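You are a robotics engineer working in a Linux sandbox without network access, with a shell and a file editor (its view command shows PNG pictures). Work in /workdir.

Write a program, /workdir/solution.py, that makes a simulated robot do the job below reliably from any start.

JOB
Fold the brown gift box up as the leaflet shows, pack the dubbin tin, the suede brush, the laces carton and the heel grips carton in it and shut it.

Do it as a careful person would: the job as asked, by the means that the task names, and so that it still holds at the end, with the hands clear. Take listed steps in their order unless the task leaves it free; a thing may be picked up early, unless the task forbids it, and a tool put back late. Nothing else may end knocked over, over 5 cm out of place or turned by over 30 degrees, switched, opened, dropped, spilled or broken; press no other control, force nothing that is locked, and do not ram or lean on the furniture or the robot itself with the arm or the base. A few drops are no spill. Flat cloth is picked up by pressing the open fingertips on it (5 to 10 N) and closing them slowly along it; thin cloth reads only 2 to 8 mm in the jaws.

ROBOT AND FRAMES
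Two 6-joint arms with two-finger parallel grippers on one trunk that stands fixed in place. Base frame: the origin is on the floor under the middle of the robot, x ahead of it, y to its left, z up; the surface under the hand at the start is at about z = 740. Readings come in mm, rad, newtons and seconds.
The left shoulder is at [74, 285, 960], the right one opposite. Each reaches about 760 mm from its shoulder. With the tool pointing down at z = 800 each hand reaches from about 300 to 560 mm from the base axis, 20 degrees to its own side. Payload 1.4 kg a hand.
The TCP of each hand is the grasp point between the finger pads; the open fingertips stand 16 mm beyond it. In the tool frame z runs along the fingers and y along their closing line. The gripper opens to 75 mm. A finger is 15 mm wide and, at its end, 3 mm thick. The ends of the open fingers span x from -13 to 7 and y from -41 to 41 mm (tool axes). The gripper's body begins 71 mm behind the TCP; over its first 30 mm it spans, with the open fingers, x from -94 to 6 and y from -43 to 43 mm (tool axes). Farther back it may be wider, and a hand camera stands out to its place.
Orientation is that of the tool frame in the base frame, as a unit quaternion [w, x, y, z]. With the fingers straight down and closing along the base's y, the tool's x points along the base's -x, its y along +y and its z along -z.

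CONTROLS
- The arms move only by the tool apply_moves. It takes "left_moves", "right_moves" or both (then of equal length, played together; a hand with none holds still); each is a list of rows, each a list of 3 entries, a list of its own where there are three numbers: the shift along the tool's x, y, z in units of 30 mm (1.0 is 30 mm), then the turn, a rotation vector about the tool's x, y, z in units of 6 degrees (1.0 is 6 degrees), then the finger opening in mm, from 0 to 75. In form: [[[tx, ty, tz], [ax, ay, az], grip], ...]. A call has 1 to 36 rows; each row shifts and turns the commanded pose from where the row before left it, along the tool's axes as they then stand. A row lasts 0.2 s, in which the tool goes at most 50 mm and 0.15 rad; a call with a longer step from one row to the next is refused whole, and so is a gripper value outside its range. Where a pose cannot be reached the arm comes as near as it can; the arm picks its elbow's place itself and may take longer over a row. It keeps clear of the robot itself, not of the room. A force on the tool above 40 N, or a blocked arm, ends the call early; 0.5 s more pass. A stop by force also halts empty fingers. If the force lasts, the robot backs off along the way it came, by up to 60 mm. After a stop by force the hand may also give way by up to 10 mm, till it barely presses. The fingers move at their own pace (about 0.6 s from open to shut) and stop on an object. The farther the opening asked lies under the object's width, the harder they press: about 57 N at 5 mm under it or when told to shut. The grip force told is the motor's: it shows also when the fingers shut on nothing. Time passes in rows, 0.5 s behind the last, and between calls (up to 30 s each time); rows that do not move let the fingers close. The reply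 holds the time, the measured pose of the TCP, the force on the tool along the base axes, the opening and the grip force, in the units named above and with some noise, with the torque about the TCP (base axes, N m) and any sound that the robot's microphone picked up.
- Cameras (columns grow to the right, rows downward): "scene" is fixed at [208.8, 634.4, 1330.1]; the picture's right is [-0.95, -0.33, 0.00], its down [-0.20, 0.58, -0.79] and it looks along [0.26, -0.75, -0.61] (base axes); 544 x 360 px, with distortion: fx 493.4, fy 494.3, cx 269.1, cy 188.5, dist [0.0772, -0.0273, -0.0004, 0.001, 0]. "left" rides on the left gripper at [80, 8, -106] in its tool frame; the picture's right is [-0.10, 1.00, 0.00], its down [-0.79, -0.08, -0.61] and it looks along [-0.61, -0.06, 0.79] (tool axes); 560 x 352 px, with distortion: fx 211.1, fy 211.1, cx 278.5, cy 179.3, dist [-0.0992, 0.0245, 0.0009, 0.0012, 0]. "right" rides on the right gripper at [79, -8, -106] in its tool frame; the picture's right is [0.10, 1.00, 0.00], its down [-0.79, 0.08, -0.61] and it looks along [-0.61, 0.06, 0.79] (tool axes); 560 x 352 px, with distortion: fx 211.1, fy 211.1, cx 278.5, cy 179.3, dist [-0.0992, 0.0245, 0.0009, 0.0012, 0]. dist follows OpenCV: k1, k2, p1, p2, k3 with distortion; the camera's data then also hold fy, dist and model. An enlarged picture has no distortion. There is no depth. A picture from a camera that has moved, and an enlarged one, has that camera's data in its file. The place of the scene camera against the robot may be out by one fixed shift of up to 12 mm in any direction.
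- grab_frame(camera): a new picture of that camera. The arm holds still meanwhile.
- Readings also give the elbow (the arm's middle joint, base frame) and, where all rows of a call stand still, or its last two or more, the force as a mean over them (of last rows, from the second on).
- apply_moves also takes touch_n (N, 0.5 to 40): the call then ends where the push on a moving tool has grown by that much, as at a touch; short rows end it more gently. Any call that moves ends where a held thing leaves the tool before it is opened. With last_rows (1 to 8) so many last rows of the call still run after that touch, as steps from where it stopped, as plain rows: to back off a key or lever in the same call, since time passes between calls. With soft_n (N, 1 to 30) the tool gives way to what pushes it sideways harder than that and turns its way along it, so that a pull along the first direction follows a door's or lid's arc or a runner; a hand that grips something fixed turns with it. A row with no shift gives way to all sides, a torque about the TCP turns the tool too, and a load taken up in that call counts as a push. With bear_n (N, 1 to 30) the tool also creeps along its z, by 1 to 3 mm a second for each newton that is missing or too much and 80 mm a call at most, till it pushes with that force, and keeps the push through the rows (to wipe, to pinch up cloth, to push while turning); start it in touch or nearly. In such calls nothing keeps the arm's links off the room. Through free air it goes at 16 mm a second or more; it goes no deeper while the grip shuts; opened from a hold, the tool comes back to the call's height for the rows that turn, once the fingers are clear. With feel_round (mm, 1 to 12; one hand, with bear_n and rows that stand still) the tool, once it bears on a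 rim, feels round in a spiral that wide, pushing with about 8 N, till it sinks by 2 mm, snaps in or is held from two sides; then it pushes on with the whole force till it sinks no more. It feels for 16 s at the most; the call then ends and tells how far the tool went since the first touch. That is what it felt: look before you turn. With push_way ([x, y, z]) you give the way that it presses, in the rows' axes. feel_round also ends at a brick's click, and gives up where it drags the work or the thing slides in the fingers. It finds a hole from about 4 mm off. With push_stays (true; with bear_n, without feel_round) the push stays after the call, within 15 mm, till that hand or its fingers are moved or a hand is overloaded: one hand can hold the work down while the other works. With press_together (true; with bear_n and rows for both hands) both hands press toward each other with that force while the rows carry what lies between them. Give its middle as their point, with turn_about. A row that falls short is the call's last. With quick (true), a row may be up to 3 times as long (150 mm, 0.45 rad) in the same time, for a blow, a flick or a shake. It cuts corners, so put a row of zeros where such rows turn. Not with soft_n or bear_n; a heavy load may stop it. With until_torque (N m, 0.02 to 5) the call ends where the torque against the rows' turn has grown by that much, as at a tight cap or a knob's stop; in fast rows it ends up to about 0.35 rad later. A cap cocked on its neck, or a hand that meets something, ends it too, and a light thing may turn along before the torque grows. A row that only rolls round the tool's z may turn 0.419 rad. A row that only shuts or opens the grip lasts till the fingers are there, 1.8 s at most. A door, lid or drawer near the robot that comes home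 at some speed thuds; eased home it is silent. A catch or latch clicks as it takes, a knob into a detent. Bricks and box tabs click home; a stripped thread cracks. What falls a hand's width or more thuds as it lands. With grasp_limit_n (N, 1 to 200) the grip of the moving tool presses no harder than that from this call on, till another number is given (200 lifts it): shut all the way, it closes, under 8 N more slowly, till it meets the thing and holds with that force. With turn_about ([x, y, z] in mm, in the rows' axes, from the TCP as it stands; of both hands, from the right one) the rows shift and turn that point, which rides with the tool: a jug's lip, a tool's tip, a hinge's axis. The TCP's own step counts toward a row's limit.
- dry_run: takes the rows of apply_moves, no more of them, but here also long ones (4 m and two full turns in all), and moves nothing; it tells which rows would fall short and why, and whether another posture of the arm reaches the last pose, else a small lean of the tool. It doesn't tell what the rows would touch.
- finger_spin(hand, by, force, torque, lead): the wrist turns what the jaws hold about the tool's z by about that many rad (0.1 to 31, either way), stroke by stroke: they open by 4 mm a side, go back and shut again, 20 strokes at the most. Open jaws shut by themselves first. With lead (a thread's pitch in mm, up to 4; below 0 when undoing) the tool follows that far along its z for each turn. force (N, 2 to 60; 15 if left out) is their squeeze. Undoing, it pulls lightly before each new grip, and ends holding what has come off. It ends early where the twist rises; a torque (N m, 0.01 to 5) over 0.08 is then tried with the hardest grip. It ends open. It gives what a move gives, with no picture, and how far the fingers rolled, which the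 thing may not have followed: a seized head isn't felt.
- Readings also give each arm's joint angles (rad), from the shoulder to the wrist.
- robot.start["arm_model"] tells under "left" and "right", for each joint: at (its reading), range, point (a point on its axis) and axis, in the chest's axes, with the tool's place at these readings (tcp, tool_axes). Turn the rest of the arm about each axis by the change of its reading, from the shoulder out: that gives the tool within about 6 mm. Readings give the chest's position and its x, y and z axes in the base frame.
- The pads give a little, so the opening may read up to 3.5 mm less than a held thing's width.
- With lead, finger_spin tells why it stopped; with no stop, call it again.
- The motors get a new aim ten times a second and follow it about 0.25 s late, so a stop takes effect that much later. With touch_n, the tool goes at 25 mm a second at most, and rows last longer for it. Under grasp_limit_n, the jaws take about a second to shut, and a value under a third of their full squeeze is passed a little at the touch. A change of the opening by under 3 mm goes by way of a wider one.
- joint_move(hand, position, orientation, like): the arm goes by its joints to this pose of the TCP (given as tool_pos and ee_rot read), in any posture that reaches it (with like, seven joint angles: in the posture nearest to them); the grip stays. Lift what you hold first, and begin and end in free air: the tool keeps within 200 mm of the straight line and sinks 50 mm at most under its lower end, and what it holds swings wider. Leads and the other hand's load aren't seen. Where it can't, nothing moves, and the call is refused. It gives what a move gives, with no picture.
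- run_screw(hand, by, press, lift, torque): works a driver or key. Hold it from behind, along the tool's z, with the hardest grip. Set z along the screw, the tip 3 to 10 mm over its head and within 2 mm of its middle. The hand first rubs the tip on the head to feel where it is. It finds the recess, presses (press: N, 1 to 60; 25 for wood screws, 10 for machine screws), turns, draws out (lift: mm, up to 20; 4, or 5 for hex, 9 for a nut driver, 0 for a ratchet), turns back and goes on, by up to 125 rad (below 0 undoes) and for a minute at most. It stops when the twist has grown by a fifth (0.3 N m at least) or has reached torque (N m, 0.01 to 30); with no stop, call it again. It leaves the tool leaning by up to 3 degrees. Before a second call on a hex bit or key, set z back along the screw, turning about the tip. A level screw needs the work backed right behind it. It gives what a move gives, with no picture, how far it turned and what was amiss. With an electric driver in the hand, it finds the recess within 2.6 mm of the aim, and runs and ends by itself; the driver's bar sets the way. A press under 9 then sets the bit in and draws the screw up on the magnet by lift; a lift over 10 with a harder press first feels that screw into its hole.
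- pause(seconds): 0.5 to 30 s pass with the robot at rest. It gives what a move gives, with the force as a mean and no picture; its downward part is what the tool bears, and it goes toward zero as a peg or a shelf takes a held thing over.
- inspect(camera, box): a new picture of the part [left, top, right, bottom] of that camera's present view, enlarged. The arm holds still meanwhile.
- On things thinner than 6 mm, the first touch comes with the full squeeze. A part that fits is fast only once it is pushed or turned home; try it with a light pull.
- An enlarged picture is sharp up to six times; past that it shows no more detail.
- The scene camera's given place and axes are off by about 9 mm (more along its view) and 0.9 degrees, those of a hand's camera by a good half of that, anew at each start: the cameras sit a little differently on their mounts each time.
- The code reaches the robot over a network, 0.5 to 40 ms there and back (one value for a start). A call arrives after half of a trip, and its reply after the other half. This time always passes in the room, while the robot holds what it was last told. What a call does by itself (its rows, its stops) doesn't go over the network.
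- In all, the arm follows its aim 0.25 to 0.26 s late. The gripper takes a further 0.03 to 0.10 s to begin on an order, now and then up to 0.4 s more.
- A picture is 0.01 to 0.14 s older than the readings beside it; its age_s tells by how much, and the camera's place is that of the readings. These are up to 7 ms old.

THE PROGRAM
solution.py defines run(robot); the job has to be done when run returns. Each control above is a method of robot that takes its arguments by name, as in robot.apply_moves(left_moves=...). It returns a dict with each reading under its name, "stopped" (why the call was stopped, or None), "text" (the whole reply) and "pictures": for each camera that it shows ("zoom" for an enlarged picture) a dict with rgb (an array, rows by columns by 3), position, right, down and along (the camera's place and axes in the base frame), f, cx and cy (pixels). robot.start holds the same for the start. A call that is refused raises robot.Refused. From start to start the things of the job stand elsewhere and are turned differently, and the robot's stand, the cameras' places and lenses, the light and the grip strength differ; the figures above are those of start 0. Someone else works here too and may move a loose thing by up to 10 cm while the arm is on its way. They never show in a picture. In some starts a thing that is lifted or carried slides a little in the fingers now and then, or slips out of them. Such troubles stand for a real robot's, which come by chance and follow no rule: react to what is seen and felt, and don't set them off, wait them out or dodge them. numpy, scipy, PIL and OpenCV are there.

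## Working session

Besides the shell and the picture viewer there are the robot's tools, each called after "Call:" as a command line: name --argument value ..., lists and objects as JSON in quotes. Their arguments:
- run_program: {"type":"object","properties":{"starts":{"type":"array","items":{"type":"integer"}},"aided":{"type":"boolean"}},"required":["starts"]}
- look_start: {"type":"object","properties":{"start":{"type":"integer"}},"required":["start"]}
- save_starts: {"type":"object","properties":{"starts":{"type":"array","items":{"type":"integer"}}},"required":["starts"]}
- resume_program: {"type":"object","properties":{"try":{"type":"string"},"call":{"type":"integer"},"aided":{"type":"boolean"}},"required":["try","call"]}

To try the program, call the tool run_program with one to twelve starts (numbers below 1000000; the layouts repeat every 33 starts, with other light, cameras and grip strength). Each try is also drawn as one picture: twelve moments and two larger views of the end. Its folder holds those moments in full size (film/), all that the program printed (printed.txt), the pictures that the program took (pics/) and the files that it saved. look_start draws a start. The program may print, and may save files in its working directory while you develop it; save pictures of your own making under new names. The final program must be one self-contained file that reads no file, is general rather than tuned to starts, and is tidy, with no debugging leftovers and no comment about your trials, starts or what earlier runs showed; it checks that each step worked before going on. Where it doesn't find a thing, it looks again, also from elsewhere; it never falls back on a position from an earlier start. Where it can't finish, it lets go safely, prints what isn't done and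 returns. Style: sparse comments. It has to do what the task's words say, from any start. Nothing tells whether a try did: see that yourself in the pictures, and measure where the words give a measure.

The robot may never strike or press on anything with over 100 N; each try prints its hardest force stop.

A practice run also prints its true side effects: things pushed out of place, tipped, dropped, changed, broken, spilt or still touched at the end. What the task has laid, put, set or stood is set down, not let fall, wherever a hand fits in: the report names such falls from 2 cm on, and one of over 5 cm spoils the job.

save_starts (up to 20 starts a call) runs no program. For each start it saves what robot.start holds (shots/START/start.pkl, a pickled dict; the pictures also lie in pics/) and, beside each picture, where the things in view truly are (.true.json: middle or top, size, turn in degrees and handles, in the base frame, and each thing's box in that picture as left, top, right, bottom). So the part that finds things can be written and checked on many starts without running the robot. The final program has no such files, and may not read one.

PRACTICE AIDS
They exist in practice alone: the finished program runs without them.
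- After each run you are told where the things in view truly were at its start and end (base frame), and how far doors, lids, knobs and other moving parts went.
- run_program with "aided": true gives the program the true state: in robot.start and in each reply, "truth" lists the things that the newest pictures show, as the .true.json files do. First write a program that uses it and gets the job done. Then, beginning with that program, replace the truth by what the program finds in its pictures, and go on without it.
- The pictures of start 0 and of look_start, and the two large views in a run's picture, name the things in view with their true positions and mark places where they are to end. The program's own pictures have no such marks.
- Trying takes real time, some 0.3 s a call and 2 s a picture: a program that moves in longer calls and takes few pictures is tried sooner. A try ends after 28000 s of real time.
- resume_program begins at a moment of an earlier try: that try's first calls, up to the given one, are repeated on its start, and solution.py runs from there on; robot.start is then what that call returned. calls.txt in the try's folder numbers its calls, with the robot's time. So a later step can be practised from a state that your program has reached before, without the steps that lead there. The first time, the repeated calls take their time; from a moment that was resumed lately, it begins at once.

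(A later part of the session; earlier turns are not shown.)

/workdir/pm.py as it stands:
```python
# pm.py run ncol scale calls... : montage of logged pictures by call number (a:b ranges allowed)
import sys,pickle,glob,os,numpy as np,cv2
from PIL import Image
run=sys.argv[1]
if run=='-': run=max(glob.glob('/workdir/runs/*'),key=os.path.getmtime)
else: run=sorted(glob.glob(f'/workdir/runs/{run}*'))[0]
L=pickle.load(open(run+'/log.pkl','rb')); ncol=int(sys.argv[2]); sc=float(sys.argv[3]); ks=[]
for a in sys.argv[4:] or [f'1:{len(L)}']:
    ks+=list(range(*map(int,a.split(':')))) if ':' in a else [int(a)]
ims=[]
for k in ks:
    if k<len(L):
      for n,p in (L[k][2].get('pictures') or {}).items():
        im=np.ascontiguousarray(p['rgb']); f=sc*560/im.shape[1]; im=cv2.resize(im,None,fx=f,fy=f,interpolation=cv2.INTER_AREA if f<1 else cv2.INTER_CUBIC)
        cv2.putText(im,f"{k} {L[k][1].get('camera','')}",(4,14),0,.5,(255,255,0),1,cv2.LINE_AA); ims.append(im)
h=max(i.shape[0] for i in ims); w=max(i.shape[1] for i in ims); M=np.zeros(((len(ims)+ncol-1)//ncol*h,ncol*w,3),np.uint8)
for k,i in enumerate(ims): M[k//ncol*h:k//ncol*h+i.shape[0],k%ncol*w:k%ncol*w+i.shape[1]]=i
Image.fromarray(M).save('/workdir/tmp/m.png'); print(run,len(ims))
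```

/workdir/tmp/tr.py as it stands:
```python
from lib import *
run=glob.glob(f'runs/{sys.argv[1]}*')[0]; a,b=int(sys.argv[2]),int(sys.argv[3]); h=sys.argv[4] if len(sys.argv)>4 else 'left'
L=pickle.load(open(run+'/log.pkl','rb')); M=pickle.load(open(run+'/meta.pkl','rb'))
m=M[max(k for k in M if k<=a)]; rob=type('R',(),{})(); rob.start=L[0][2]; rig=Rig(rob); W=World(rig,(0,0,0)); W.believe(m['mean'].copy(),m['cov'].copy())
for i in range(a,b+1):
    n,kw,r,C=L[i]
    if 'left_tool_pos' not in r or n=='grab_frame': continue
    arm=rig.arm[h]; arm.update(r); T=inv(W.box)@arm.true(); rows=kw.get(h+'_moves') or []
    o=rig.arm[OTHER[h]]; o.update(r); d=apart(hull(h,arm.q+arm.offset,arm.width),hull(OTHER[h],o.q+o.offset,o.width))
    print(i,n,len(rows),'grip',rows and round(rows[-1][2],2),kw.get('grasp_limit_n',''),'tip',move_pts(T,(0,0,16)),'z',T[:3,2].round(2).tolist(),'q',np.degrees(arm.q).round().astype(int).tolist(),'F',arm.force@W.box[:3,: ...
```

```bash
cd /workdir && grep -h "print " runs/08[23]_start*/dev.txt | awk '{print $2,$3,$4, ($0 ~ /lid=(8[5-9]|9)/ ? "SHUT":"")}' | tr '\n' ';'; echo; awk '/CKPT pack-dubbin/{f=1} f' runs/083_start131/dev.txt | grep -vE "outcomes|cpu|most|search" | cut -c1-200 | head -24; ./py tmp/tr.py 083_start134 809 822 2>&1 | cut -c1-170 | head -30; ./py pm.py 083_start134 3 0.9 809 816 822
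```

```text
0.22 0.8 0.16 SHUT;0.1 0.23 0.06 SHUT;0.72 0.72 0.31 SHUT;0.04 0.78 0.13 SHUT;0.29 0.78 0.14 SHUT;0.45 0.25 0.07 ;0.59 0.28 0.15 ;0.57 0.42 0.21 ;0.37 0.14 0.17 ;0.22 0.15 0.1 ;0.21 0.25 0.15 ;0.3 0.51 0.25 SHUT;0.59 0.23 0.08 ;0.52 0.42 0.12 ;0.56 0.38 0.07 ;0.29 0.35 0.09 ;0.31 0.35 0.2 ;0.47 0.18 0.16 ;0.57 0.39 0.09 ;0.57 0.27 0.1 ;0.33 0.78 0.16 SHUT;0.25 0.64 0.2 SHUT;
CKPT pack-dubbin-tin call 674
   lies dubbin tin [ -7.8 -50.9  14. ] -141 0
   lies suede brush [-14.   42.6  16. ] 87 0
   lies laces carton [ 36.5 -42.3  12. ] 89 0
   lies heel grips carton [40.2 37.4 12. ] -91 0
shut [(10.0, -1, 0), (10.0, -1, 0)]
677 look left ok q=0.41 n=190 d[-1, 6]+1 box[423, -37, 741]y254t0 wt=91 fw=89 iw=88 Lfe=90 Ls=89 Rs=89 Lbe=86 bw=46 Rbe=86 flap=56
684 look right ok q=0.32 n=88 d[0, 7]+1 box[422, -38, 741]y254t0 fw=89 iw=88 wt=91 Lfe=90 flap=56 lid=8 Ls=89 Rs=89 bw=45 Lbe=85
689 claw at [27.9  2.8 70.6] err [ 4.   2.8 -3.2] F [ 4.8 -4.6  5.4] w 64.0 0.2 box[422, -37, 741]y254t0 fw=89 iw=88 wt=91 bw=91 lid=54 Lfe=90 Lbe=90 Rbe=90 flap=56 Lw=93
TROUBLE 690 Trouble('the left hand cannot reach') ['shut2339', 'lower_lid2274', 'do1671']
691 trouble at [-77.5  -8.    5.9] err [-1.  -8.  -6.1] F [ 0.7 -1.1 -4.1] w 0.0 0.0 box[422, -37, 741]y254t0 fw=89 iw=88 wt=91 bw=91 lid=55 Lfe=90 Lbe=90 Rbe=90 flap=51 Lw=93
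TROUBLE 695 Trouble('the box does not get to its place') ['recover2384', 'place_box2359', 'shift_box1834']
696 trouble at [-77.  -13.   95.2] err [-2.5 -6.  -3.7] F [-0.7 -1.8 -4.7] w 0.0 0.1 box[431, 8, 741]y258t0 lid=35 wt=91 iw=88 flap=45 fw=89 bw=66 Rw=93 Lw=93 Lfe=90 Rbe=88
   print 0.45 0.25 0.07 box[431, 8, 741]y258t0 Rfe=90 wt=91 fw=89 iw=88 Rs=89 Lfe=90 Rbe=86
   print 0.59 0.28 0.15 box[431, 8, 741]y258t0 wt=91 fw=89 iw=88 Lfe=90 Rs=89 flap=46 Rw=93 Ls=89 lid=30
   print 0.57 0.42 0.21 box[431, 8, 741]y258t0 wt=91 fw=89 iw=88 Lfe=90 Rs=89 flap=46 Rw=93 Ls=89 lid=30
shut [(10.0, -1, 0), (10.0, -1, 0)]
709 look left ok q=0.38 n=196 d[-1, 5]+0 !bw~56 !lid~10 box[431, 8, 741]y258t0 wt=91 iw=88 fw=89 Lfe=90 Ls=89 Rs=89 bw=49 Lbe=86 Rbe=86 lid=30
716 look right BAD q=0.12 n=80 d[-6, -21]+0 !bw~56 !lid~10 box[436, 34, 792]y258t50 iw=89 wt=92 fw=89 Lfe=90 Ls=89 Rs=89 bw=46 Lbe=86 Rbe=86 lid=29
722 claw at [37.1 -5.4 47.8] err [ 13.2  -5.4 -26. ] F [ 4.3 -5.5  2.6] w 63.0 0.2 box[437, 34, 793]y258t51 iw=89 wt=92 fw=89 Lfe=90 bw=45 Ls=89 Rs=89 Rbe=86 Lbe=86 lid=29
725 look left BAD q=0.25 n=109 d[-25, -58]-8 !bw~90 !lid~59 box[455, 71, 741]y266t0 lid=26 bw=50 Rbe=86 Rw=93 flap=52 Lbe=86 Lw=93 wt=90 Rs=89 iw=89
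TROUBLE 725 Lost('the box does not look as it should') ['shut2339', 'lower_lid2278', 'look1725']
726 trouble at [-60.3   2.  166.6] err [-4.7  2.  -2.7] F [ -4.2 -15.   -4. ] w 0.0 0.0 box[455, 71, 741]y266t0 lid=26 bw=50 Rbe=86 Rw=93 flap=52 Lbe=86 Lw=93 wt=90 Rs=89 iw=89
TROUBLE 748 Trouble('the box is not to be seen') ['recover2382', 'find_box1715']
810 apply_moves 7 grip 0.0  tip [-106.6    0.4   34.8] z [0.43, 0.01, -0.9] q [18, 54, 73, 47, 66, 5] F [ 3.2 -0.6  9.8] w 0.0 0.1 apart 399 
811 apply_moves 1 grip 0.0  tip [-106.7    0.5   31.8] z [0.43, 0.0, -0.9] q [18, 54, 73, 47, 66, 6] F [ 3.2 -8.6 18.4] w 0.0 0.1 apart 400 
812 apply_moves 1 grip 0.0  tip [-107.     0.8   29.2] z [0.43, -0.0, -0.9] q [18, 55, 72, 48, 66, 6] F [ 3.5 -6.8 23.4] w 0.0 0.1 apart 401 
813 apply_moves 1 grip 0.0  tip [-108.1    0.8   26.3] z [0.43, -0.0, -0.9] q [18, 55, 72, 48, 67, 6] F [ 5.1 -3.1 27.7] w 0.0 0.1 apart 402 
814 apply_moves 8 grip 0.0  tip [-115.8    5.4   -0.1] z [0.36, 0.03, -0.93] q [18, 57, 74, 43, 71, 8] F [ 1.1  3.8 28.5] w 0.0 0.0 apart 409 
815 apply_moves 0 grip []  tip [-116.1    5.3   -0.2] z [0.35, 0.03, -0.93] q [18, 57, 74, 43, 71, 8] F [ 2.2  0.9 29.3] w 0.0 0.1 apart 206 
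817 apply_moves 0 grip []  tip [-116.2    5.4   -0.3] z [0.35, 0.03, -0.93] q [18, 57, 74, 43, 71, 8] F [ 2.   0.9 30.2] w 0.0 0.0 apart 180 
818 apply_moves 0 grip []  tip [-116.3    5.5   -0.2] z [0.35, 0.03, -0.93] q [18, 57, 74, 43, 71, 8] F [ 2.3  0.9 29.4] w 0.0 0.1 apart 182 
819 apply_moves 0 grip []  tip [-116.5    5.6   -0.1] z [0.35, 0.03, -0.93] q [18, 57, 74, 43, 71, 8] F [ 2.4  0.9 29.6] w 0.0 0.0 apart 183 
820 apply_moves 0 grip []  tip [-116.6    5.7   -0.3] z [0.35, 0.03, -0.94] q [18, 57, 74, 43, 71, 8] F [ 2.4  0.4 29. ] w 0.0 0.0 apart 179 
821 apply_moves 0 grip []  tip [-117.1    5.7   -0.3] z [0.35, 0.03, -0.94] q [18, 57, 74, 43, 72, 8] F [ 2.2  0.2 29.5] w 0.0 0.1 apart 90 
/workdir/runs/083_start134 3
```

View /workdir/tmp/m.png

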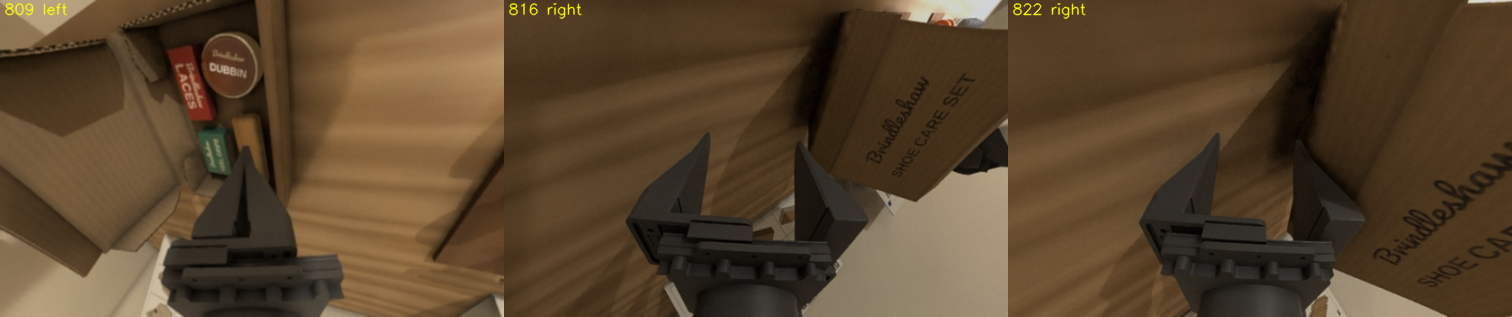

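```bash
cd /workdir && for s in 151 147; do echo == $s; awk '/CKPT fold-left-back-ear/{f=1} /CKPT roll/{f=0} f' runs/083_start$s/dev.txt | grep -vE "outcomes|cpu|most|search|way|measure" | sed -E 's/ (Ls|Rs|Lbe|Rbe)=[0-9]+//g' | cut -c1-165 | head -48 | tail -42; done; grep -n "^SPRUNG\|^UNCREASED\|^CREASED\|^SHUT\|^def lid_at" -A2 src/*.py
```

```text
== 151
282 look left ok q=0.41 n=185 d[8, -12]-1 box[397, -38, 742]y263t0 iw=2 wt=10 Lfe=76 Rfe=85
284 look left ok q=0.44 n=250 d[8, -11]-2 box[397, -38, 742]y263t0 iw=2 wt=10 Rfe=85 Lfe=76
288 look left ok q=0.40 n=168 d[8, -11]-2 box[397, -38, 741]y263t0 iw=2 wt=10 Lfe=76 Rfe=85
294 swept at [-31.1  -0.   69.3] err [ 9.5 -0.   4.1] F [ -7.4 -10.1   6.7] w 31.8 0.4 box[397, -38, 741]y263t0 iw=19 wt=36 fw=92 Lfe=99 Rfe=109
297 look left ok q=0.42 n=186 d[8, -11]-2 !wt~28 !iw~3 box[397, -38, 741]y263t0 iw=8 wt=21 fw=52 Lfe=78
303 upright at [-35.2   2.5  56.4] err [ 7.3  2.5 -4.1] F [-7.  -4.8  2.4] w 40.2 0.1 box[397, -38, 741]y263t0 wt=39 iw=13 fw=101 Lfe=134 Rfe=147
306 pressed at [-34.9  -0.4  43. ] err [ 7.3 -0.4  1.5] F [-2.8  1.3 26.5] w 30.3 4.1 box[397, -38, 741]y263t0 wt=51 iw=16 fw=105 Lfe=149 Rfe=149
308 pressed at [-33.6   1.8  44.1] err [4.9 1.8 2.6] F [-4.7 -4.5 24.9] w 33.9 3.5 box[397, -38, 741]y263t0 wt=52 iw=16 fw=105 Lfe=150 Rfe=150
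310 pressed at [-33.3   1.6  44.3] err [0.4 1.6 2.8] F [-5.1 -4.8 26.2] w 38.4 3.3 box[397, -38, 741]y263t0 wt=53 iw=16 fw=105 Lfe=152 Rfe=152
TROUBLE 311 Trouble('stopped (left hand): the force on the tool passed its limit at 40 N (the readings are from after the  ['fold_front_wall2112', 'fold_front2084', 
312 trouble at [-31.4   2.9  12.8] err [  2.3   2.9 -28.7] F [ 1.2  3.3 -0.1] w 38.7 3.6 box[397, -38, 741]y263t0 fw=104 iw=13 wt=115 Lfe=171 Rfe=171
319 look left ok q=0.40 n=198 d[5, -12]-1 !wt~52 !iw~24 !Ls~81 !Lfe~76 !Rs~84 !Rfe~85 box[397, -37, 742]y263t0 iw=8 wt=59 fw=61 Lfe=96 Rfe=96
321 look left ok q=0.37 n=216 d[6, -11]-1 !wt~51 !iw~23 !Ls~81 !Lfe~76 !Rs~84 !Rfe~85 box[397, -37, 742]y263t0 iw=8 wt=59 fw=61 Rfe=96 Lfe=96
325 look left BAD q=0.32 n=158 d[6, -11]-1 !wt~51 !iw~23 !Ls~81 !Lfe~76 !Rs~84 box[397, -37, 741]y263t0 wt=59 iw=8 fw=61 Lfe=96
TROUBLE 325 Lost('the box does not look as it should') ['fold_front_wall2112', 'fold_front2073', 'look1725']
326 trouble at [-131.3   -1.9   74.6] err [ 0.2 -1.9 -1.9] F [1.  0.5 2.9] w 28.5 0.1 box[397, -37, 741]y263t0 wt=59 iw=8 fw=61 Lfe=96
340 look left ok q=0.41 n=262 d[2, -10]-0 !wt~51 !iw~22 !Ls~81 !Lfe~76 !Rs~84 !Rfe~85 box[397, -36, 741]y263t0 iw=8 wt=59 fw=61 Rfe=96 Lfe=96
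344 look left BAD q=0.32 n=210 d[2, -10]-0 !wt~51 !iw~22 !Ls~81 !Rs~84 !Rfe~85 box[397, -36, 741]y263t0 wt=59 iw=8 fw=61 Rfe=96
TROUBLE 344 Lost('the box does not look as it should') ['fold_front_wall2112', 'fold_front2073', 'look1725']
345 trouble at [-128.4   -0.8   76. ] err [ 3.1 -0.8 -0.5] F [1.2 1.2 2.2] w 28.5 0.2 box[397, -36, 741]y263t0 wt=59 iw=8 fw=61 Rfe=96
354 look left ok q=0.38 n=202 d[6, -11]-1 !wt~53 !iw~20 !Ls~80 !Lfe~76 !Rs~84 !Rfe~85 box[397, -36, 741]y263t0 iw=8 wt=59 fw=61 Lfe=96 Rfe=96
358 look left BAD q=0.30 n=144 d[6, -11]-1 !wt~53 !iw~20 !Ls~80 !Lfe~76 !Rs~84 box[397, -36, 741]y263t0 wt=59 iw=8 fw=61 Lfe=96
TROUBLE 358 Lost('the box does not look as it should') ['fold_front_wall2112', 'fold_front2073', 'look1725']
359 trouble at [-134.5   -0.2   73.3] err [-3.  -0.2 -3.2] F [-1.3  0.1  2.7] w 28.5 0.1 box[397, -36, 741]y263t0 wt=59 iw=8 fw=61 Lfe=96
373 look left ok q=0.36 n=236 d[3, -8]-0 !wt~53 !iw~20 !Ls~80 !Lfe~76 !Rs~84 !Rfe~85 box[397, -36, 741]y263t0 iw=8 wt=59 fw=61 Rfe=96 Lfe=96
377 look left ok q=0.35 n=158 d[2, -9]-0 !wt~53 !iw~19 !Rs~84 !Rfe~85 box[397, -35, 741]y263t0 wt=59 iw=8 fw=61 Rfe=96
383 upright at [-33.5 -18.9  65.2] err [ 9.  -0.9  4.7] F [-8.2 -5.8  6.7] w 39.9 0.5 box[397, -35, 741]y263t0 wt=50 iw=7 fw=97 Rfe=122 Lfe=120
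386 pressed at [-41.5 -25.1  40.4] err [ 0.7 -7.1 -1.1] F [-2.4 -0.2 25.3] w 29.7 2.9 box[397, -35, 741]y263t0 wt=65 iw=9 fw=97 Rfe=132 Lfe=132
388 pressed at [-39.  -22.3  41.6] err [-0.5 -4.3  0.1] F [-5.8 -3.7 24.2] w 33.0 2.1 box[397, -35, 741]y263t0 wt=67 iw=9 fw=96 Rfe=133 Lfe=133
390 pressed at [-39.2 -22.2  40.9] err [-5.4 -4.2 -0.6] F [-7.1 -5.8 24.4] w 38.4 1.6 box[397, -35, 741]y263t0 wt=68 iw=9 fw=96 Rfe=134 Lfe=134
398 upright at [-36.4 -17.6  65.6] err [6.1 0.4 5.1] F [-10.7  -6.9   7.3] w 40.2 0.5 box[397, -34, 741]y263t0 wt=57 iw=8 fw=92 Rfe=114 Lfe=107
401 pressed at [-45.  -26.1  35. ] err [-2.7 -8.1 -6.5] F [-3.3 -0.8 25.4] w 29.4 2.7 box[397, -34, 741]y263t0 wt=88 iw=14 fw=90 Rfe=110 Lfe=109
403 pressed at [-42.5 -23.1  37. ] err [-4.1 -5.1 -4.5] F [-3.8 -3.2 23. ] w 33.9 2.0 box[397, -34, 741]y263t0 wt=87 iw=15 fw=90 Rfe=109 Lfe=109
405 pressed at [-41.3 -23.1  36.5] err [-7.5 -5.1 -5. ] F [-6.5 -5.2 23.4] w 38.1 1.2 box[397, -34, 741]y263t0 wt=87 iw=16 fw=90 Rfe=108 Lfe=108
413 upright at [-37.3 -15.6  65.1] err [5.2 2.4 4.6] F [-9.5 -6.1  4.2] w 40.2 1.3 box[398, -34, 741]y263t0 wt=57 iw=9 fw=92 Rfe=110 Lfe=101
416 pressed at [-49.9 -41.3   5.7] err [ -7.6 -23.3 -35.8] F [4.2 1.9 9.4] w 29.7 3.8 box[397, -33, 741]y263t0 Rfe=91 fw=90 iw=57 wt=98 Lfe=90
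418 tuck at [-43.3 -42.7  -0.2] err [ -0.8 -24.7  -6.7] F [-4.7 -4.  25.6] w 27.9 0.1 box[397, -32, 741]y263t0 Rfe=90 iw=58 fw=89 wt=98 Lfe=90
422 squeezed at [-66.6 -36.1   3. ] err [ -2.6 -18.1  -8.5] F [ 5.3  4.8 -0.3] w 8.4 53.1 box[398, -32, 741]y262t0 Rfe=90 fw=90 iw=110 wt=70 Lfe=90
424 dragged at [-67.3 -37.2   0.1] err [ -3.3 -19.2  -4.4] F [-2.9 -7.1 14.7] w 9.0 14.2 box[398, -32, 741]y262t0 Rfe=90 fw=90 iw=101 wt=80 Lfe=90 heard: click, clic
427 look left ok q=0.45 n=228 d[4, -12]-0 !wt~85 box[398, -32, 741]y262t0 wt=80 iw=99 fw=89 Rfe=90 Lfe=90
430 look left ok q=0.44 n=194 d[3, -12]-1 !wt~86 box[398, -32, 741]y262t0 wt=80 iw=99 fw=89 Rfe=90 Lfe=90
436 seated at [-62.4  -5.4  42. ] err [-1.1 -5.4 -4.5] F [-0.3  0.2 25.2] w 0.0 39.2 box[398, -32, 742]y262t0 wt=90 iw=89 fw=90 Rfe=90 Lfe=90
== 147
318 look left ok q=0.39 n=182 d[-3, 5]+1 box[425, 12, 742]y264t0 iw=-1 wt=11 Lfe=82 Rfe=85
320 look left ok q=0.44 n=213 d[-3, 5]+0 box[425, 12, 742]y264t0 iw=-1 wt=11 Rfe=85 Lfe=82
324 look left ok q=0.39 n=162 d[-3, 5]+0 box[425, 12, 741]y264t0 iw=-1 wt=11 Lfe=82 Rfe=85
330 swept at [-28.4  -0.4  65.2] err [12.1 -0.4  0. ] F [-5.3 -9.   5.6] w 32.2 0.3 box[425, 12, 741]y264t0 iw=12 wt=51 fw=92 Lfe=99 Rfe=102
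333 look left ok q=0.42 n=187 d[-3, 6]+1 box[425, 12, 741]y264t0 iw=2 wt=28 fw=52 Rfe=85
338 upright at [-37.6  -0.2  53.8] err [ 4.9 -0.2 -6.7] F [-7.1  3.5  0.4] w 40.0 0.1 box[425, 12, 741]y264t0 wt=48 fw=102 iw=5 Lfe=140 Rfe=148
341 pressed at [-34.7  -2.5  40.9] err [ 7.5 -2.5 -0.6] F [-1.7  1.4 26.8] w 30.1 4.2 box[425, 12, 741]y264t0 wt=57 iw=8 fw=105 Lfe=149 Rfe=149
343 pressed at [-33.9  -0.5  42.1] err [ 4.6 -0.5  0.6] F [-4.6 -5.1 25.8] w 33.5 3.2 box[425, 12, 741]y264t0 wt=58 iw=8 fw=104 Lfe=150 Rfe=150
345 pressed at [-33.8  -0.4  42.1] err [ 0.  -0.4  0.6] F [-4.8 -6.  25.2] w 38.1 2.3 box[425, 12, 741]y264t0 wt=59 iw=8 fw=104 Lfe=151 Rfe=151
353 upright at [-34.9  -4.2  55.3] err [ 7.6 -4.2 -5.2] F [-7.5  8.6  0.4] w 40.3 1.1 box[425, 13, 741]y264t0 wt=64 fw=97 bw=1 Rfe=126 Lfe=126
356 pressed at [-40.3  -4.9  41. ] err [ 1.9 -4.9 -0.5] F [-2.5  3.1 27.1] w 29.4 3.1 box[425, 13, 741]y264t0 wt=74 iw=2 fw=96 Rfe=134 Lfe=133
358 pressed at [-40.1  -3.2  42.1] err [-1.6 -3.2  0.6] F [-4.5 -5.1 25.4] w 33.8 3.0 box[425, 13, 741]y264t0 wt=76 iw=2 fw=95 Rfe=135 Lfe=134
360 pressed at [-39.5  -3.4  41.8] err [-5.7 -3.4  0.3] F [-6.4 -5.2 26. ] w 38.4 1.9 box[425, 13, 741]y264t0 wt=77 iw=2 fw=95 Rfe=136 Lfe=135
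368 upright at [-37.2  -4.5  54. ] err [ 5.3 -4.5 -6.5] F [-8.2  5.6  0.3] w 40.3 1.0 box[425, 13, 741]y264t0 wt=71 iw=1 fw=92 Rfe=107 Lfe=107
371 pressed at [-44.   -5.3  35.4] err [-1.8 -5.3 -6.1] F [-2.3  3.4 26.3] w 29.8 2.9 box[425, 13, 741]y264t0 wt=92 iw=5 fw=91 Rfe=111 Lfe=111
373 pressed at [-43.1  -3.4  36.6] err [-4.6 -3.4 -4.9] F [-4.7 -4.4 24.6] w 33.2 2.9 box[425, 13, 741]y264t0 wt=92 iw=5 fw=91 Rfe=110 Lfe=110
375 pressed at [-42.3  -3.6  36.8] err [-8.6 -3.6 -4.7] F [-5.1 -1.  24.1] w 38.8 2.4 box[425, 13, 741]y264t0 wt=92 fw=91 iw=5 Rfe=110 Lfe=110
383 upright at [-37.8  -4.8  53.5] err [ 4.7 -4.8 -7. ] F [-9.2  6.3  0.3] w 39.7 1.3 box[425, 14, 741]y264t0 wt=72 fw=92 iw=1 Rfe=109 Lfe=107
386 pressed at [-45.1  -5.9  35.4] err [-2.8 -5.9 -6.1] F [-2.5  1.9 26.1] w 29.1 2.6 box[425, 14, 741]y264t0 wt=93 iw=5 fw=90 Rfe=109 Lfe=109
388 pressed at [-44.3  -4.   36.5] err [-5.9 -4.  -5. ] F [-5.7 -5.4 24.9] w 33.5 1.9 box[425, 14, 741]y264t0 wt=93 iw=5 fw=90 Rfe=109 Lfe=109
390 pressed at [-44.1  -3.9  36.4] err [-10.4  -3.9  -5.1] F [-5.3 -5.5 24.3] w 38.8 1.7 box[425, 14, 741]y264t0 wt=92 fw=90 iw=6 Rfe=108 Lfe=108
395 look left ok q=0.34 n=157 d[-4, 4]+1 !fw~52 !wt~54 !iw~60 !Lfe~83 !Rfe~88 box[425, 14, 741]y264t0 wt=75 fw=61 iw=2 Lfe=98 Rfe=98
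397 look left ok q=0.36 n=228 d[-5, 4]+1 !fw~51 !wt~53 !iw~60 !Rfe~88 box[425, 14, 741]y264t0 wt=75 iw=2 fw=61 Rfe=98
401 look left ok q=0.35 n=198 d[-5, 4]+1 !fw~51 !wt~52 !iw~60 !Rfe~88 box[425, 14, 741]y264t0 wt=75 iw=2 fw=61 Rfe=98
405 upright at [-37.9 -17.7  60.6] err [4.6 0.3 0.1] F [-8.9  8.5  0.1] w 40.0 0.8 box[425, 14, 741]y264t0 wt=69 iw=1 fw=92 Rfe=107 Lfe=105
408 pressed at [-42.7 -16.9  38. ] err [-0.4  1.1 -3.5] F [-1.6  3.6 25.6] w 30.1 3.6 box[425, 14, 741]y264t0 wt=91 iw=7 fw=91 Rfe=109 Lfe=108
410 pressed at [-41.7 -16.8  38.2] err [-3.2  1.2 -3.3] F [-5.6 -5.5 25.3] w 33.5 1.9 box[425, 14, 741]y264t0 wt=91 iw=8 fw=91 Rfe=108 Lfe=108
412 pressed at [-40.9 -16.8  38.2] err [-7.1  1.2 -3.3] F [-6.2 -5.4 25.5] w 37.8 2.1 box[426, 14, 741]y264t0 wt=91 fw=91 iw=8 Rfe=107 Lfe=107
418 upright at [-38.5 -18.2  58.6] err [ 4.  -0.2 -1.9] F [-10.1   5.7   0.3] w 40.6 1.7 box[426, 15, 741]y264t0 wt=69 iw=2 fw=92 Rfe=107 Lfe=105
421 pressed at [-42.3 -17.2  38.2] err [-0.   0.8 -3.3] F [-2.2  0.4 25.6] w 29.8 2.9 box[426, 15, 741]y264t0 wt=91 iw=8 fw=91 Rfe=108 Lfe=107
423 pressed at [-41.6 -17.2  37.9] err [-3.1  0.8 -3.6] F [-4.5 -5.7 24.3] w 33.2 2.7 box[426, 15, 741]y264t0 wt=90 iw=10 fw=91 Rfe=107 Lfe=106
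425 pressed at [-40.9 -17.1  37.4] err [-7.1  0.9 -4.1] F [-4.5 -6.1 24.8] w 38.4 1.4 box[426, 15, 741]y264t0 wt=90 fw=91 iw=11 Rfe=106 Lfe=106
TROUBLE 426 Trouble('stopped (left hand): the force on the tool passed its limit at 40 N (the readings are from after the  ['fold_front_wall2112', 'fold_front2084', 
427 trouble at [-34.6 -11.8  13.9] err [ -0.8   6.2 -27.6] F [ 0.2 -0.5  2.8] w 38.4 2.1 box[426, 15, 741]y264t0 fw=91 iw=42 wt=99 Rfe=93 Lfe=93
434 look left ok q=0.42 n=212 d[-5, 3]+0 !wt~63 !iw~32 !Lfe~83 box[426, 15, 742]y264t0 iw=18 wt=74 fw=61 Rfe=89 Lfe=90
436 look left ok q=0.40 n=224 d[-3, 3]+1 !wt~62 !iw~31 !Lfe~83 box[426, 15, 742]y264t0 wt=74 iw=18 fw=61 Rfe=89 Lfe=90
440 look left ok q=0.34 n=160 d[-3, 4]+0 !wt~62 !iw~31 !Lfe~83 box[426, 15, 741]y264t0 wt=74 iw=18 fw=61 Lfe=90
446 upright at [-37.1  -6.9  53. ] err [ 5.4 -6.9 -7.5] F [-6.8  6.5 -0.3] w 40.6 4.9 box[426, 16, 741]y264t0 wt=67 fw=91 iw=19 Rfe=104 Lfe=107
449 pressed at [-43.4  -9.   34.1] err [-1.1 -9.  -7.4] F [-3.   0.9 24.4] w 29.1 2.6 box[426, 15, 741]y264t0 wt=81 iw=33 fw=91 Lfe=103 Rfe=103
451 pressed at [-43.6 -11.3   9.4] err [ -5.2 -11.3 -32.1] F [ 1.   1.6 13.5] w 32.9 0.0 box[426, 16, 741]y264t0 fw=90 iw=53 wt=99 Rfe=92 Lfe=92
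453 tuck at [-39.4 -12.3   0.9] err [  3.1 -12.3  -5.6] F [-5.8 -3.8 22.9] w 27.6 2.4 box[426, 16, 741]y264t0 iw=55 fw=90 wt=99 Rfe=91 Lfe=92
457 squeezed at [-65.3  -8.4   6.9] err [-1.3 -8.4 -4.6] F [ 4.1  7.  -1.4] w 8.4 38.8 box[427, 16, 741]y264t0 fw=90 iw=110 wt=70 Rfe=90 Lfe=90
src/moves.py:13:UNCREASED = front_at((0, 10, 0), (25, 15, 0), (48, 28, 3), (45, 25, 38), (52, 28, 70))
src/moves.py:14:CREASED = front_at((51, 57, 28), (52, 55, 60)) + [
src/moves.py-15-    {"front": (90, 1.5), "rim": (84, 5), "inner": (96, 5), **{(name, s): (89.5, 0) for name in ("side", "front ear") for s in (1, -1)}}]
src/moves.py-16-
--
src/moves.py:18:def lid_at(*states):
src/moves.py-19-    return [{name: (deg, 4) for name, deg in zip(("back", "lid", "flap"), angles)} for angles in states]
src/moves.py-20-
--
src/moves.py:22:SHUT = {"back": (88, 0), "lid": (94, 0), "flap": (85, 0)}
src/moves.py:23:SPRUNG = lid_at(*((back, lid, flap) for back, lid in ((85, 74), (80, 63), (70, 52), (55, 45)) for flap in (40, 60)))
src/moves.py-24-
src/moves.py-25-
```

```bash
cd /workdir && awk '/CKPT roll/{f=1} /CKPT fold-left-wing/{f=0} f' runs/083_start134/dev.txt | grep -E "rest|tipped|curled|measure|way|TROUBLE" | sed -E 's/ (Ls|Rs|Lbe|Rbe|iw|wt|fw|Lfe|Rfe)=[0-9]+//g' | cut -c1-150 | head -60; echo; grep -B6 -A3 "TROUBLE 447" runs/083_start158/dev.txt | cut -c1-170;  grep -B6 -A3 "TROUBLE 116" runs/083_start131/dev.txt | cut -c1-170; grep -A9 "^pick heel" runs/083_start132/dev.txt | cut -c1-150 | head -24
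```

```text
way ('wing', 1) 8.2 right -1 -10 [168.   97.    1.5]
   measure ('wing', 1) 0 -> 0 4.7 3.2
   rest 0 foot 33 slant -2.0 span -25.2 outward 2.5 5.5
   measure ('wing', 1) 4 -> 0 4.4 3.0
   rest 4 foot 33 slant -1.4 span -15.2 outward 2.8 6.7
367 tipped at [163.6  77.8  -7.1] err [ -4.4   1.3 -10.1] F [ 0.5  4.2 17.6] w 28.7 0.1 box[424, -30, 742]y262t0 Lw=3
   measure ('wing', 1) 14 -> 9 3.5 3.6
   rest 14 foot 34 slant -0.7 span -5.9 outward -5.5 8.1
380 tipped at [162.1  59.8  -8.4] err [ -5.9  -3.4 -11.4] F [ 1.5  2.9 16.8] w 28.1 0.1 box[425, -29, 742]y262t0 Lw=4
   measure ('wing', 1) 14 -> 9 3.6 3.5
   rest 14 foot 34 slant -0.7 span -5.3 outward -4.5 8.4
393 tipped at [162.6  59.6  -9.7] err [ -5.4  -3.6 -12.7] F [ 0.6  3.1 16.6] w 28.4 0.0 box[427, -28, 742]y262t0 Lw=4 Rw=1
   measure ('wing', 1) 14 -> 12 3.7 3.6
way ('wing', 1) 5.9 right -1 0 [168.   97.    1.5]
   measure ('wing', 1) 13 -> 9 3.6 3.7
   rest 13 foot 34 slant -2.0 span 1.3 outward -2.9 13.4
408 tipped at [167.9  49.4  -9.9] err [ -0.1 -13.9 -12.9] F [-1.1  3.5 16.9] w 28.4 0.0 box[427, -28, 742]y262t0 Lw=4 Rw=1
   measure ('wing', 1) 14 -> 9 2.9 3.5
   rest 14 foot 34 slant -2.0 span 2.0 outward -2.4 14.4
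421 tipped at [166.6  49.3  -9.6] err [ -1.4 -13.9 -12.6] F [-0.7  2.  17. ] w 28.1 0.0 box[429, -27, 742]y262t0 Lw=3 Rw=1
   measure ('wing', 1) 14 -> 9 3.3 3.6
   rest 14 foot 34 slant -2.0 span -0.3 outward -1.5 13.7
434 tipped at [166.9  53.4  -9.6] err [ -1.1  -9.8 -12.6] F [-0.5  4.7 15.4] w 28.4 0.0 box[429, -27, 742]y262t0 Lw=3 Rw=1
   measure ('wing', 1) 14 -> 9 3.6 3.7
way ('wing', 1) 5.3 right -1 -10 [168.   97.    1.5]
   measure ('wing', 1) 13 -> 9 4.1 3.8
   rest 13 foot 34 slant -2.0 span 1.4 outward -3.7 9.3
449 tipped at [163.3  57.1  -8. ] err [ -4.7  -6.1 -11. ] F [-0.6  4.3 18.3] w 27.7 0.0 box[431, -27, 742]y262t0 Lw=5 Rw=1
   measure ('wing', 1) 14 -> 12 3.9 3.7
   rest 14 foot 34 slant -2.0 span -2.6 outward -5.4 9.8
461 tipped at [163.6  57.1  -8.8] err [ -4.4  -6.1 -11.8] F [-0.7  2.  17.2] w 28.4 0.0 box[431, -27, 742]y261t0 Lw=5 Rw=1
   measure ('wing', 1) 14 -> 9 3.5 3.5
   rest 14 foot 34 slant -2.0 span -2.0 outward -3.9 9.2
474 tipped at [163.   56.9  -9.5] err [ -5.   -6.3 -12.5] F [-0.9  2.6 18. ] w 28.1 0.1 box[433, -27, 742]y261t0 Lw=4 Rw=1
   measure ('wing', 1) 14 -> 9 3.6 3.6
TROUBLE 477 Trouble("the ('wing', 1) does not come up") ['<lambda>2370', 'fold_up1999']
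way ('wing', 1) 2.1 right -1 0 [168.   97.    1.5]
   measure ('wing', 1) 13 -> 0 3.8 1.8
   rest 0 foot 33 slant -2.0 span -2.4 outward -3.5 7.5
493 tipped at [162.5  63.5  -9.5] err [ -5.5  -0.3 -12.5] F [ 0.6  4.9 12.9] w 28.7 0.1 box[429, -24, 742]y261t0 Lw=20 Rw=1
   measure ('wing', 1) 13 -> 9 5.8 4.8
   rest 13 foot 34 slant -3.2 span -1.6 outward -4.5 8.1
506 tipped at [164.1  65.9  -8.3] err [ -3.9   2.6 -11.3] F [ 0.6  5.1 11.4] w 30.4 8.7 box[418, -16, 742]y258t0 Lw=50 flap=1 Rw=1
   measure ('wing', 1) 14 -> 18 5.4 3.5
   rest 14 foot 34 slant -3.2 span -2.6 outward -4.8 8.7
519 tipped at [165.   66.   -6.2] err [-3.   2.9 -9.2] F [ 0.3  5.4 12.5] w 29.0 3.0 box[412, -11, 742]y256t0 Lw=76 flap=1 Rw=1
   measure ('wing', 1) 15 -> 27 5.2 4.4
   rest 27 foot 36 slant -3.2 span -10.9 outward -9.1 2.5
531 tipped at [167.8  49.4  -5.9] err [ -0.2 -11.4  -8.9] F [-2.2  1.4 17.1] w 19.1 0.9 box[410, -8, 742]y255t0 Lw=152 flap=1 Rw=1
533 curled at [168.1  60.5  -1.4] err [ 0.1 -0.3 -4.4] F [ 0.3  3.9 15.3] w 17.8 0.0 box[410, -8, 742]y255t0 Lw=152 flap=1 Rw=1
   measure ('wing', 1) 90 -> 90 4.5 -0.5

   rest 4 foot 33 slant -2.0 span -4.6 outward -5.4 7.6
437 look right ok q=0.41 n=167 d[-6, -14]-2 box[415, -40, 742]y264t0 Lw=2 Lbe=83 Ls=89
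   measure ('wing', 1) 4 -> 0 3.5 2.0
439 look right ok q=0.42 n=135 d[-6, -14]-2 box[415, -40, 742]y264t0 Lw=2 Lbe=83 Ls=89 Rbe=84
   rest 4 foot 33 slant -3.7 span -6.1 outward -2.3 9.8
   STOP 447 stopped in row 9 (right hand): the arm was blocked (hand on something outsi
TROUBLE 447 Trouble('stopped in row 9 (right hand): the arm was blocked (hand on something outside); the commanded pose is ['<lambda>2370', 'fold_up1998', '<genexpr>1998'
448 trouble at [-376.2 -222.   144.7] err [-5.6 -1.1  0.6] F [-0.2 -0.2  0.5] w 74.7 0.0 box[408, -36, 742]y263t0 Lw=14 Lbe=83 Ls=89 Rbe=84
way ('wing', 1) 4.8 right -1 -10 [168.   97.    1.5]
456 look right ok q=0.45 n=164 d[-6, -15]-2 !Lw~5 box[406, -35, 742]y262t0 Lw=14 Lbe=83 Ls=89
101 tipped at [  8.1 -70.1  -3.5] err [ 8.1  6.7 -6.5] F [-3.  -0.4 24.6] w 32.3 0.0 box[451, -140, 741]y14t0 Rs=7
105 look right ok q=0.48 n=200 d[2, 9]+2 !Rs~15 box[451, -141, 741]y14t0 Rs=7
   measure ('side', -1) 15 -> 12 12.7 10.8
   rest 15 foot 27 slant -2.8 span 0.7 outward -5.1 8.7
   most 60 w 47.9 shut 30.2
115 tipped at [  1.7 -78.9  -3.5] err [ 1.7 -4.4 -6.5] F [ 1.1 -1.8 28. ] w 47.9 4.2 box[450, -137, 741]y14t0 Rs=44
TROUBLE 116 Trouble('stopped (right hand): the force on the tool passed its limit at 40 N (the readings are from after the ['fold_sides2355', 'fold_side2349', 'fold_up199
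117 trouble at [-63.2 515.9 143.1] err [ 1.8 -0.7 -0.7] F [-0.4 -0.2  0.4] w 74.9 0.1 box[450, -136, 741]y14t0 Rs=41 fw=1
way ('side', -1) 9.0 right -1 10 [   0.  -101.5    1.5]
125 look right ok q=0.51 n=229 d[2, 4]+2 box[450, -135, 741]y14t0 Rs=21 fw=1
pick heel grips carton 6.0 right 15 -9 [ 224.2 -333.3] -87 [432.9   5.3] -10
   find heel grips carton 0.77 [ 224.2 -335.8   93.5] 8 [ 0.  -2.5]
pick heel grips carton 6.0 right 15 -9 [ 224.2 -335.8] -87 [432.9   5.3] -10
   carry 47 248
530 gripped at [ 399.7 -102.2    8.6] err [-0.2  7.1 -3.6] F [-0.1 -0.   5.8] w 16.9 36.3 box[402, 29, 741]y258t0 Rfe=90 Rw=88 flap=56 lid=10 wt=92 Rs
534 look right ok q=0.41 n=162 d[-3, 10]+2 box[402, 29, 741]y258t0 Lbe=86 Ls=89 bw=47 wt=92 lid=10 Lw=92 iw=87 Lfe=90 fw=89 Rbe=86
542 down at [31.5 39.6 14.7] err [ 2.5 -1.7  1.7] F [ 2.1 -2.2  8. ] w 16.9 36.6 box[402, 29, 741]y258t0 Lbe=86 bw=47 Ls=89 iw=87 Lfe=90 wt=92 fw=89 R
545 look right ok q=0.40 n=147 d[-3, 12]+2 box[401, 26, 741]y258t0 Lbe=86 bw=46 Ls=89 wt=92 lid=9 iw=87 Lw=92 fw=89 Lfe=90 Rbe=86
   inside [(0.07, [-23.0, -1.0]), (0.05, [4.0, 2.0])]
CKPT pack-heel-grips-carton call 546
   cpu 52 real 1352
   lies laces carton [ 37.5 -33.   12. ] -91 0
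```

```bash
cd /workdir && for s in 131 132 133 134 158 160 143; do echo == $s; awk '/CKPT fold-left-back-ear/{f=1} /CKPT roll/{f=0} f' runs/083_start$s/dev.txt | grep -E "swept|upright|pressed|bite" | sed -E 's/ (Lbe|Rbe)=[0-9]+//g; s/box\[[^]]*\]y[0-9]+t[0-9]+//; s/F \[[^]]*\]//' | cut -c1-135 | awk '/pressed/{if(p)next; p=1} !/pressed/{p=0} 1'; done; grep -h "swept" runs/083_start{151,147}/dev.txt | cut -c1-200; grep -n "^class Front" -A62 src/moves.py
```

```text
== 131
   bite 62.4 7.7
309 swept at [-25.6  -0.1  69.1] err [14.9 -0.1  3.9]  w 32.0 0.6  iw=15 wt=48 fw=93 Lfe=103 Rfe=109 Rs=82 Ls=79
317 upright at [-34.8  -0.3  57.3] err [ 7.7 -0.3 -3.2]  w 40.3 1.6  wt=51 iw=10 fw=94 Lfe=112 Rfe=125 Rs=81 Ls=78
320 pressed at [-40.2  -1.9  38.2] err [ 2.  -1.9 -3.3]  w 29.4 2.7  wt=72 iw=15 fw=92 Lfe=116 Rfe=119 Rs=85 Ls=85
332 upright at [-35.6   1.8  61.6] err [6.9 1.8 1.1]  w 39.9 0.8  wt=51 iw=5 fw=92 Lfe=100 Rfe=104 Rs=82 Ls=80
335 pressed at [-44.6  -4.1   3.3] err [ -2.3  -4.1 -38.2]  w 28.7 0.8  fw=90 iw=56 wt=98 Rfe=91 Lfe=90 Rs=91 Ls=91
== 132
   bite 64.6 16.0
   bite 59.7 7.9
285 swept at [-30.5  -1.8  65.3] err [10.1 -1.8  0.1]  w 31.9 0.0  iw=14 wt=43 fw=91 Lfe=95 Rfe=94 Ls=83
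293 upright at [-38.1   1.5  55.3] err [ 4.4  1.5 -5.2]  w 39.8 0.1  wt=48 iw=10 fw=95 Lfe=122 Rfe=138 Ls=79
296 pressed at [-39.4   0.   38.4] err [ 2.9  0.  -3.1]  w 29.5 2.7  wt=68 iw=15 fw=93 Lfe=117 Rfe=118 Ls=83
305 upright at [-36.1  -1.   58.7] err [ 6.4 -1.  -1.8]  w 40.4 0.0  wt=55 iw=5 fw=91 Lfe=95 Rfe=95 Ls=84
308 pressed at [-44.4  -2.9   2.8] err [ -2.2  -2.9 -38.7]  w 29.1 1.4  fw=90 iw=57 wt=98 Rfe=91 Lfe=90 Ls=91
== 133
   bite 62.5 7.1
   bite 59.8 7.4
347 swept at [-29.4  -1.2  64.6] err [11.2 -1.2 -0.5]  w 31.7 0.3  iw=17 wt=44 fw=92 Lfe=99 Rfe=106 Rs=84
356 upright at [-36.2  -0.3  58.2] err [ 6.3 -0.3 -2.3]  w 39.8 0.1  wt=49 iw=13 fw=94 Lfe=110 Rfe=129 Rs=82 Ls=78
359 pressed at [-41.4  -2.4  40.9] err [ 0.8 -2.4 -0.6]  w 30.1 2.5  wt=68 iw=19 fw=92 Lfe=115 Rfe=118 Rs=84
== 134
   bite 62.0 5.8
291 swept at [-24.9   1.6  69.4] err [15.7  1.6  4.3]  w 32.3 0.2  iw=23 wt=34 fw=92 Lfe=98 Rfe=105 Rs=82
300 upright at [-35.   -0.3  60.1] err [ 7.5 -0.3 -0.4]  w 40.3 0.8  wt=38 iw=19 fw=95 Lfe=117 Rfe=134 Rs=80
303 pressed at [-38.7  -3.6  43. ] err [ 3.6 -3.6  1.5]  w 29.4 3.0  wt=55 iw=23 fw=96 Lfe=124 Rfe=127 Rs=78 Ls=79
315 upright at [-36.8  -7.4  57.2] err [ 5.7 -7.4 -3.3]  w 40.3 1.1  wt=52 iw=14 fw=92 Rfe=105 Lfe=103 Rs=82 Ls=81
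318 pressed at [-45.1  -9.4   4.6] err [ -2.9  -9.4 -36.9]  w 28.7 0.0  fw=90 iw=57 wt=98 Rfe=91 Lfe=90 Rs=91 Ls=91
== 158
   bite 56.9 0.1
   bite 54.0 0.1
   bite 56.5 2.6
332 swept at [-26.8  -0.1  69.5] err [13.8 -0.1  4.4]  w 32.1 0.2  iw=15 wt=41 fw=92 Lfe=99 Rfe=104 Rs=81
341 upright at [-35.   -1.3  59.7] err [ 7.5 -1.3 -0.8]  w 40.2 0.4  wt=46 iw=9 fw=95 Lfe=118 Rfe=131 Rs=80
344 pressed at [-39.8  -2.4  43.1] err [ 2.4 -2.4  1.6]  w 30.6 3.2  wt=62 iw=12 fw=96 Lfe=126 Rfe=128 Rs=78
356 upright at [-36.8  -0.   64.1] err [ 5.7 -0.   3.6]  w 40.4 0.5  wt=49 iw=2 fw=92 Lfe=103 Rfe=104 Rs=82
359 pressed at [-42.2  -0.8  31.7] err [ 0.1 -0.8 -9.8]  w 29.8 2.8  wt=87 iw=23 fw=91 Lfe=102 Rfe=102 Rs=92
== 160
   bite 61.6 16.1
343 swept at [-29.2  -0.3  66.4] err [11.4 -0.3  1.2]  w 32.6 0.1  iw=14 wt=48 fw=92 Lfe=99 Rfe=101 Rs=82 Ls=81
352 upright at [-36.   -4.2  58.8] err [ 6.5 -4.2 -1.7]  w 40.3 0.3  wt=50 iw=10 fw=93 Rfe=118 Lfe=112 Rs=81 Ls=80
355 pressed at [-41.6  -6.1  40.4] err [ 0.6 -6.1 -1.1]  w 30.2 3.8  wt=75 iw=14 fw=92 Rfe=118 Lfe=116 Rs=86 Ls=86
366 upright at [-37.1  -2.3  60.3] err [ 5.4 -2.3 -0.2]  w 40.0 0.6  wt=55 iw=4 fw=92 Rfe=103 Lfe=100 Rs=83 Ls=82
369 pressed at [-44.7  -5.    6.3] err [ -2.4  -5.  -35.2]  w 29.2 1.0  fw=90 iw=57 wt=98 Rfe=91 Lfe=91 Rs=91 Ls=91
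393 upright at [-37.5 -18.6  60.8] err [ 5.  -0.6  0.3]  w 40.1 1.2  wt=52 iw=60 fw=91 Rfe=96 Lfe=95 Rs=84 Ls=84
396 pressed at [-46.8 -18.2   9.6] err [ -4.6  -0.2 -31.9]  w 29.0 0.0  fw=88 iw=88 wt=71 Rfe=89 Lfe=89 Rs=88 Ls=88
== 143
   bite 58.6 6.4
302 swept at [-27.7   0.4  65.3] err [12.9  0.4  0.2]  w 32.2 0.0  iw=15 wt=45 fw=92 Lfe=99 Rfe=100 Ls=81
311 upright at [-35.4  -1.2  59.3] err [ 7.1 -1.2 -1.2]  w 40.2 0.0  wt=47 iw=10 fw=94 Lfe=115 Rfe=119 Ls=80
314 pressed at [-39.5  -2.6  39.7] err [ 2.7 -2.6 -1.8]  w 29.8 3.3  wt=65 iw=15 fw=94 Lfe=120 Rfe=121 Ls=82
325 upright at [-36.4  -4.1  59.5] err [ 6.1 -4.1 -1. ]  w 40.4 1.4  wt=54 iw=5 fw=92 Rfe=100 Lfe=99 Ls=82
328 pressed at [-44.9  -6.1   3.4] err [ -2.6  -6.1 -38.1]  w 29.6 0.8  fw=90 iw=57 wt=98 Rfe=91 Lfe=91 Rs=91 Ls=91
294 swept at [-31.1  -0.   69.3] err [ 9.5 -0.   4.1] F [ -7.4 -10.1   6.7] w 31.8 0.4 box[397, -38, 741]y263t0 iw=19 wt=36 fw=92 Rbe=85 Lbe=83 Lfe=99 Rfe=109 Rs=83
330 swept at [-28.4  -0.4  65.2] err [12.1 -0.4  0. ] F [-5.3 -9.   5.6] w 32.2 0.3 box[425, 12, 741]y264t0 iw=12 wt=51 fw=92 Rbe=85 Lbe=83 Lfe=99 Rfe=102 Rs=83 Ls=81
618 swept at [189.7 -41.7 116.4] err [-7.  -1.7  1.2] F [ 3.1 -0.5 -4.7] w 59.8 0.2 box[427, 29, 744]y261t1 flap=56 Ls=89 Lfe=90 iw=88 Lbe=82 fw=89 wt=91 lid=14 Rw=86 bw=30
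628 swept at [ 32.8 -41.5 152.1] err [ 3.7 -1.5 -0.6] F [ 8.5 -7.6 -2.1] w 59.8 0.3 box[430, 29, 742]y260t0 flap=56 Ls=89 Lfe=90 iw=88 Lbe=90 fw=89 wt=91 bw=91 lid=16 Rw=86
106:class Front(Across):
107-    """Raising the front wall and bending its top over, then rolling the inner wall down between the jaws."""
108-
109-    def __init__(self, angles, *way):
110-        super().__init__("front", *way)
111-        self.raised, self.bend = angles["front"] > 35 and angles["rim"] > 22, angles["rim"] + 0.8 * angles["inner"]
112-        self.edge = polar(43, angles["front"]) + polar(45.9, angles["front"] + self.bend)
113-        self.start = vec(max(self.edge[0], polar(43, angles["front"])[0] + 6) + 7, max(self.edge[1] - 12, -CARD / 2))
114-
115-    def pad(self, place, force=(0, 0)):
116-        return self.step(place, -12, 32, 16, force)
117-
118-    def lead(self, place, force=(0, 0), tilt=-20, grip=29):
119-        return self.step(place, tilt, grip, -grip / 2, force)
120-
121-    def above(self, z):
122-        return self.lead((64, 60 + z)) if self.raised else self.pad(self.start + (0, z))
123-
124-    def sweep(self):
125-        shorter = 81 - np.linalg.norm(polar(43, 0) + polar(40, max(self.bend, 10) + 15))
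126-        rising = [self.pad(polar(r - shorter, deg), (-f, 0)) for r, deg, f in (
127-            (86, 12, 7.5), (82, 28, 6), (78, 45, 5), (76, 62, 4.3), (76, 78, 4.2)) if deg > heading(self.start) + 8]
128-        over = [self.pad(polar(6.9, 90 + deg) + (0, 43) + polar(27, 90 + deg, CARD / 2), polar(f, way))
129-                for deg, f, way in ((0, 5.5, 180), (20, 7, 197), (40, 7, 217), (55, 6.5, 235)) if deg > min(self.bend - 18, 50)]
130-        return [self.pad(self.start, (0, -2 * (self.start[1] < 0))), self.pad(self.start - (9, 0), (-8, -1.5 * (self.start[1] < 0))), *rising, *over]
131-
132-    def back(self):
133-        return [self.pad(p) for p in ((-10, 72), (10, 76), (36, 73), (60, 73), (70, 90), (102, 90))]
134-
135-    def again(self):
136-        """The wall goes up by whichever fingertip meets it; then the leading one bends the rim, which presses the ears down."""
137-        rising = [self.lead(place, force, -47, 40) for place, force in (
138-            ((66, 54), (0, 0)), ((38, 54), (0, 0)), ((22, 54), (-1.5, 0)), ((7, 55), (-3, 0)), ((-8, 57), (-5, -0.5)),
139-            ((-18, 59), (-8, -2)), ((-25, 59), (-10, -4)))]
140-        return [*rising, self.lead((-25.5, 51), (-7, -11), -34, 33), self.lead((-25, 44), (-2, -18))]
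141-
142-    def off(self):
143-        return [self.lead(*at) for at in (((-24, 46), (-1, -6)), ((-18, 58),), ((0, 65),), ((30, 64),), ((52, 64),))]
144-
145-    def press(self, grip):
146-        return self.lead((2 - 0.94 * grip, 40), (-1.5, -23), grip=grip)
147-
148-    def tuck(self):
149-        """The outer finger keeps the front wall up while the leading one draws the inner wall down."""
150-        return [self.lead(place, force, tilt, grip) for place, force, tilt, grip in (
151-            ((-25, 24), (-3, -18), -12, 28), ((-25, 14), (-4, -22), -4, 27), ((-25, 5), (-3, -24), 0, 27))]
152-
153-    def astride(self, z, grip, press=0.0):
154-        return self.step((-3.5, z), 0, grip, 0, (0, -press))
155-
156-    def sample(self):
157-        return [self.above(30), *([] if self.raised else self.sweep()[1::3]), *self.again()[::3], self.press(29), self.tuck()[-1]]
158-
159-
160-class Seat(Across):
161-    """Pressing on the rim with the shut fingertips, their breadth across it."""
162-
163-    def __init__(self, *way):
164-        super().__init__("front", *way)
165-        self.frame = self.frame @ pose(rot(EZ, 90), -6.2 * EY)
166-
167-    def at(self, z, press=0.0):
168-        return self.step((0, z), 0, 0, 0, (0, -press))
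```

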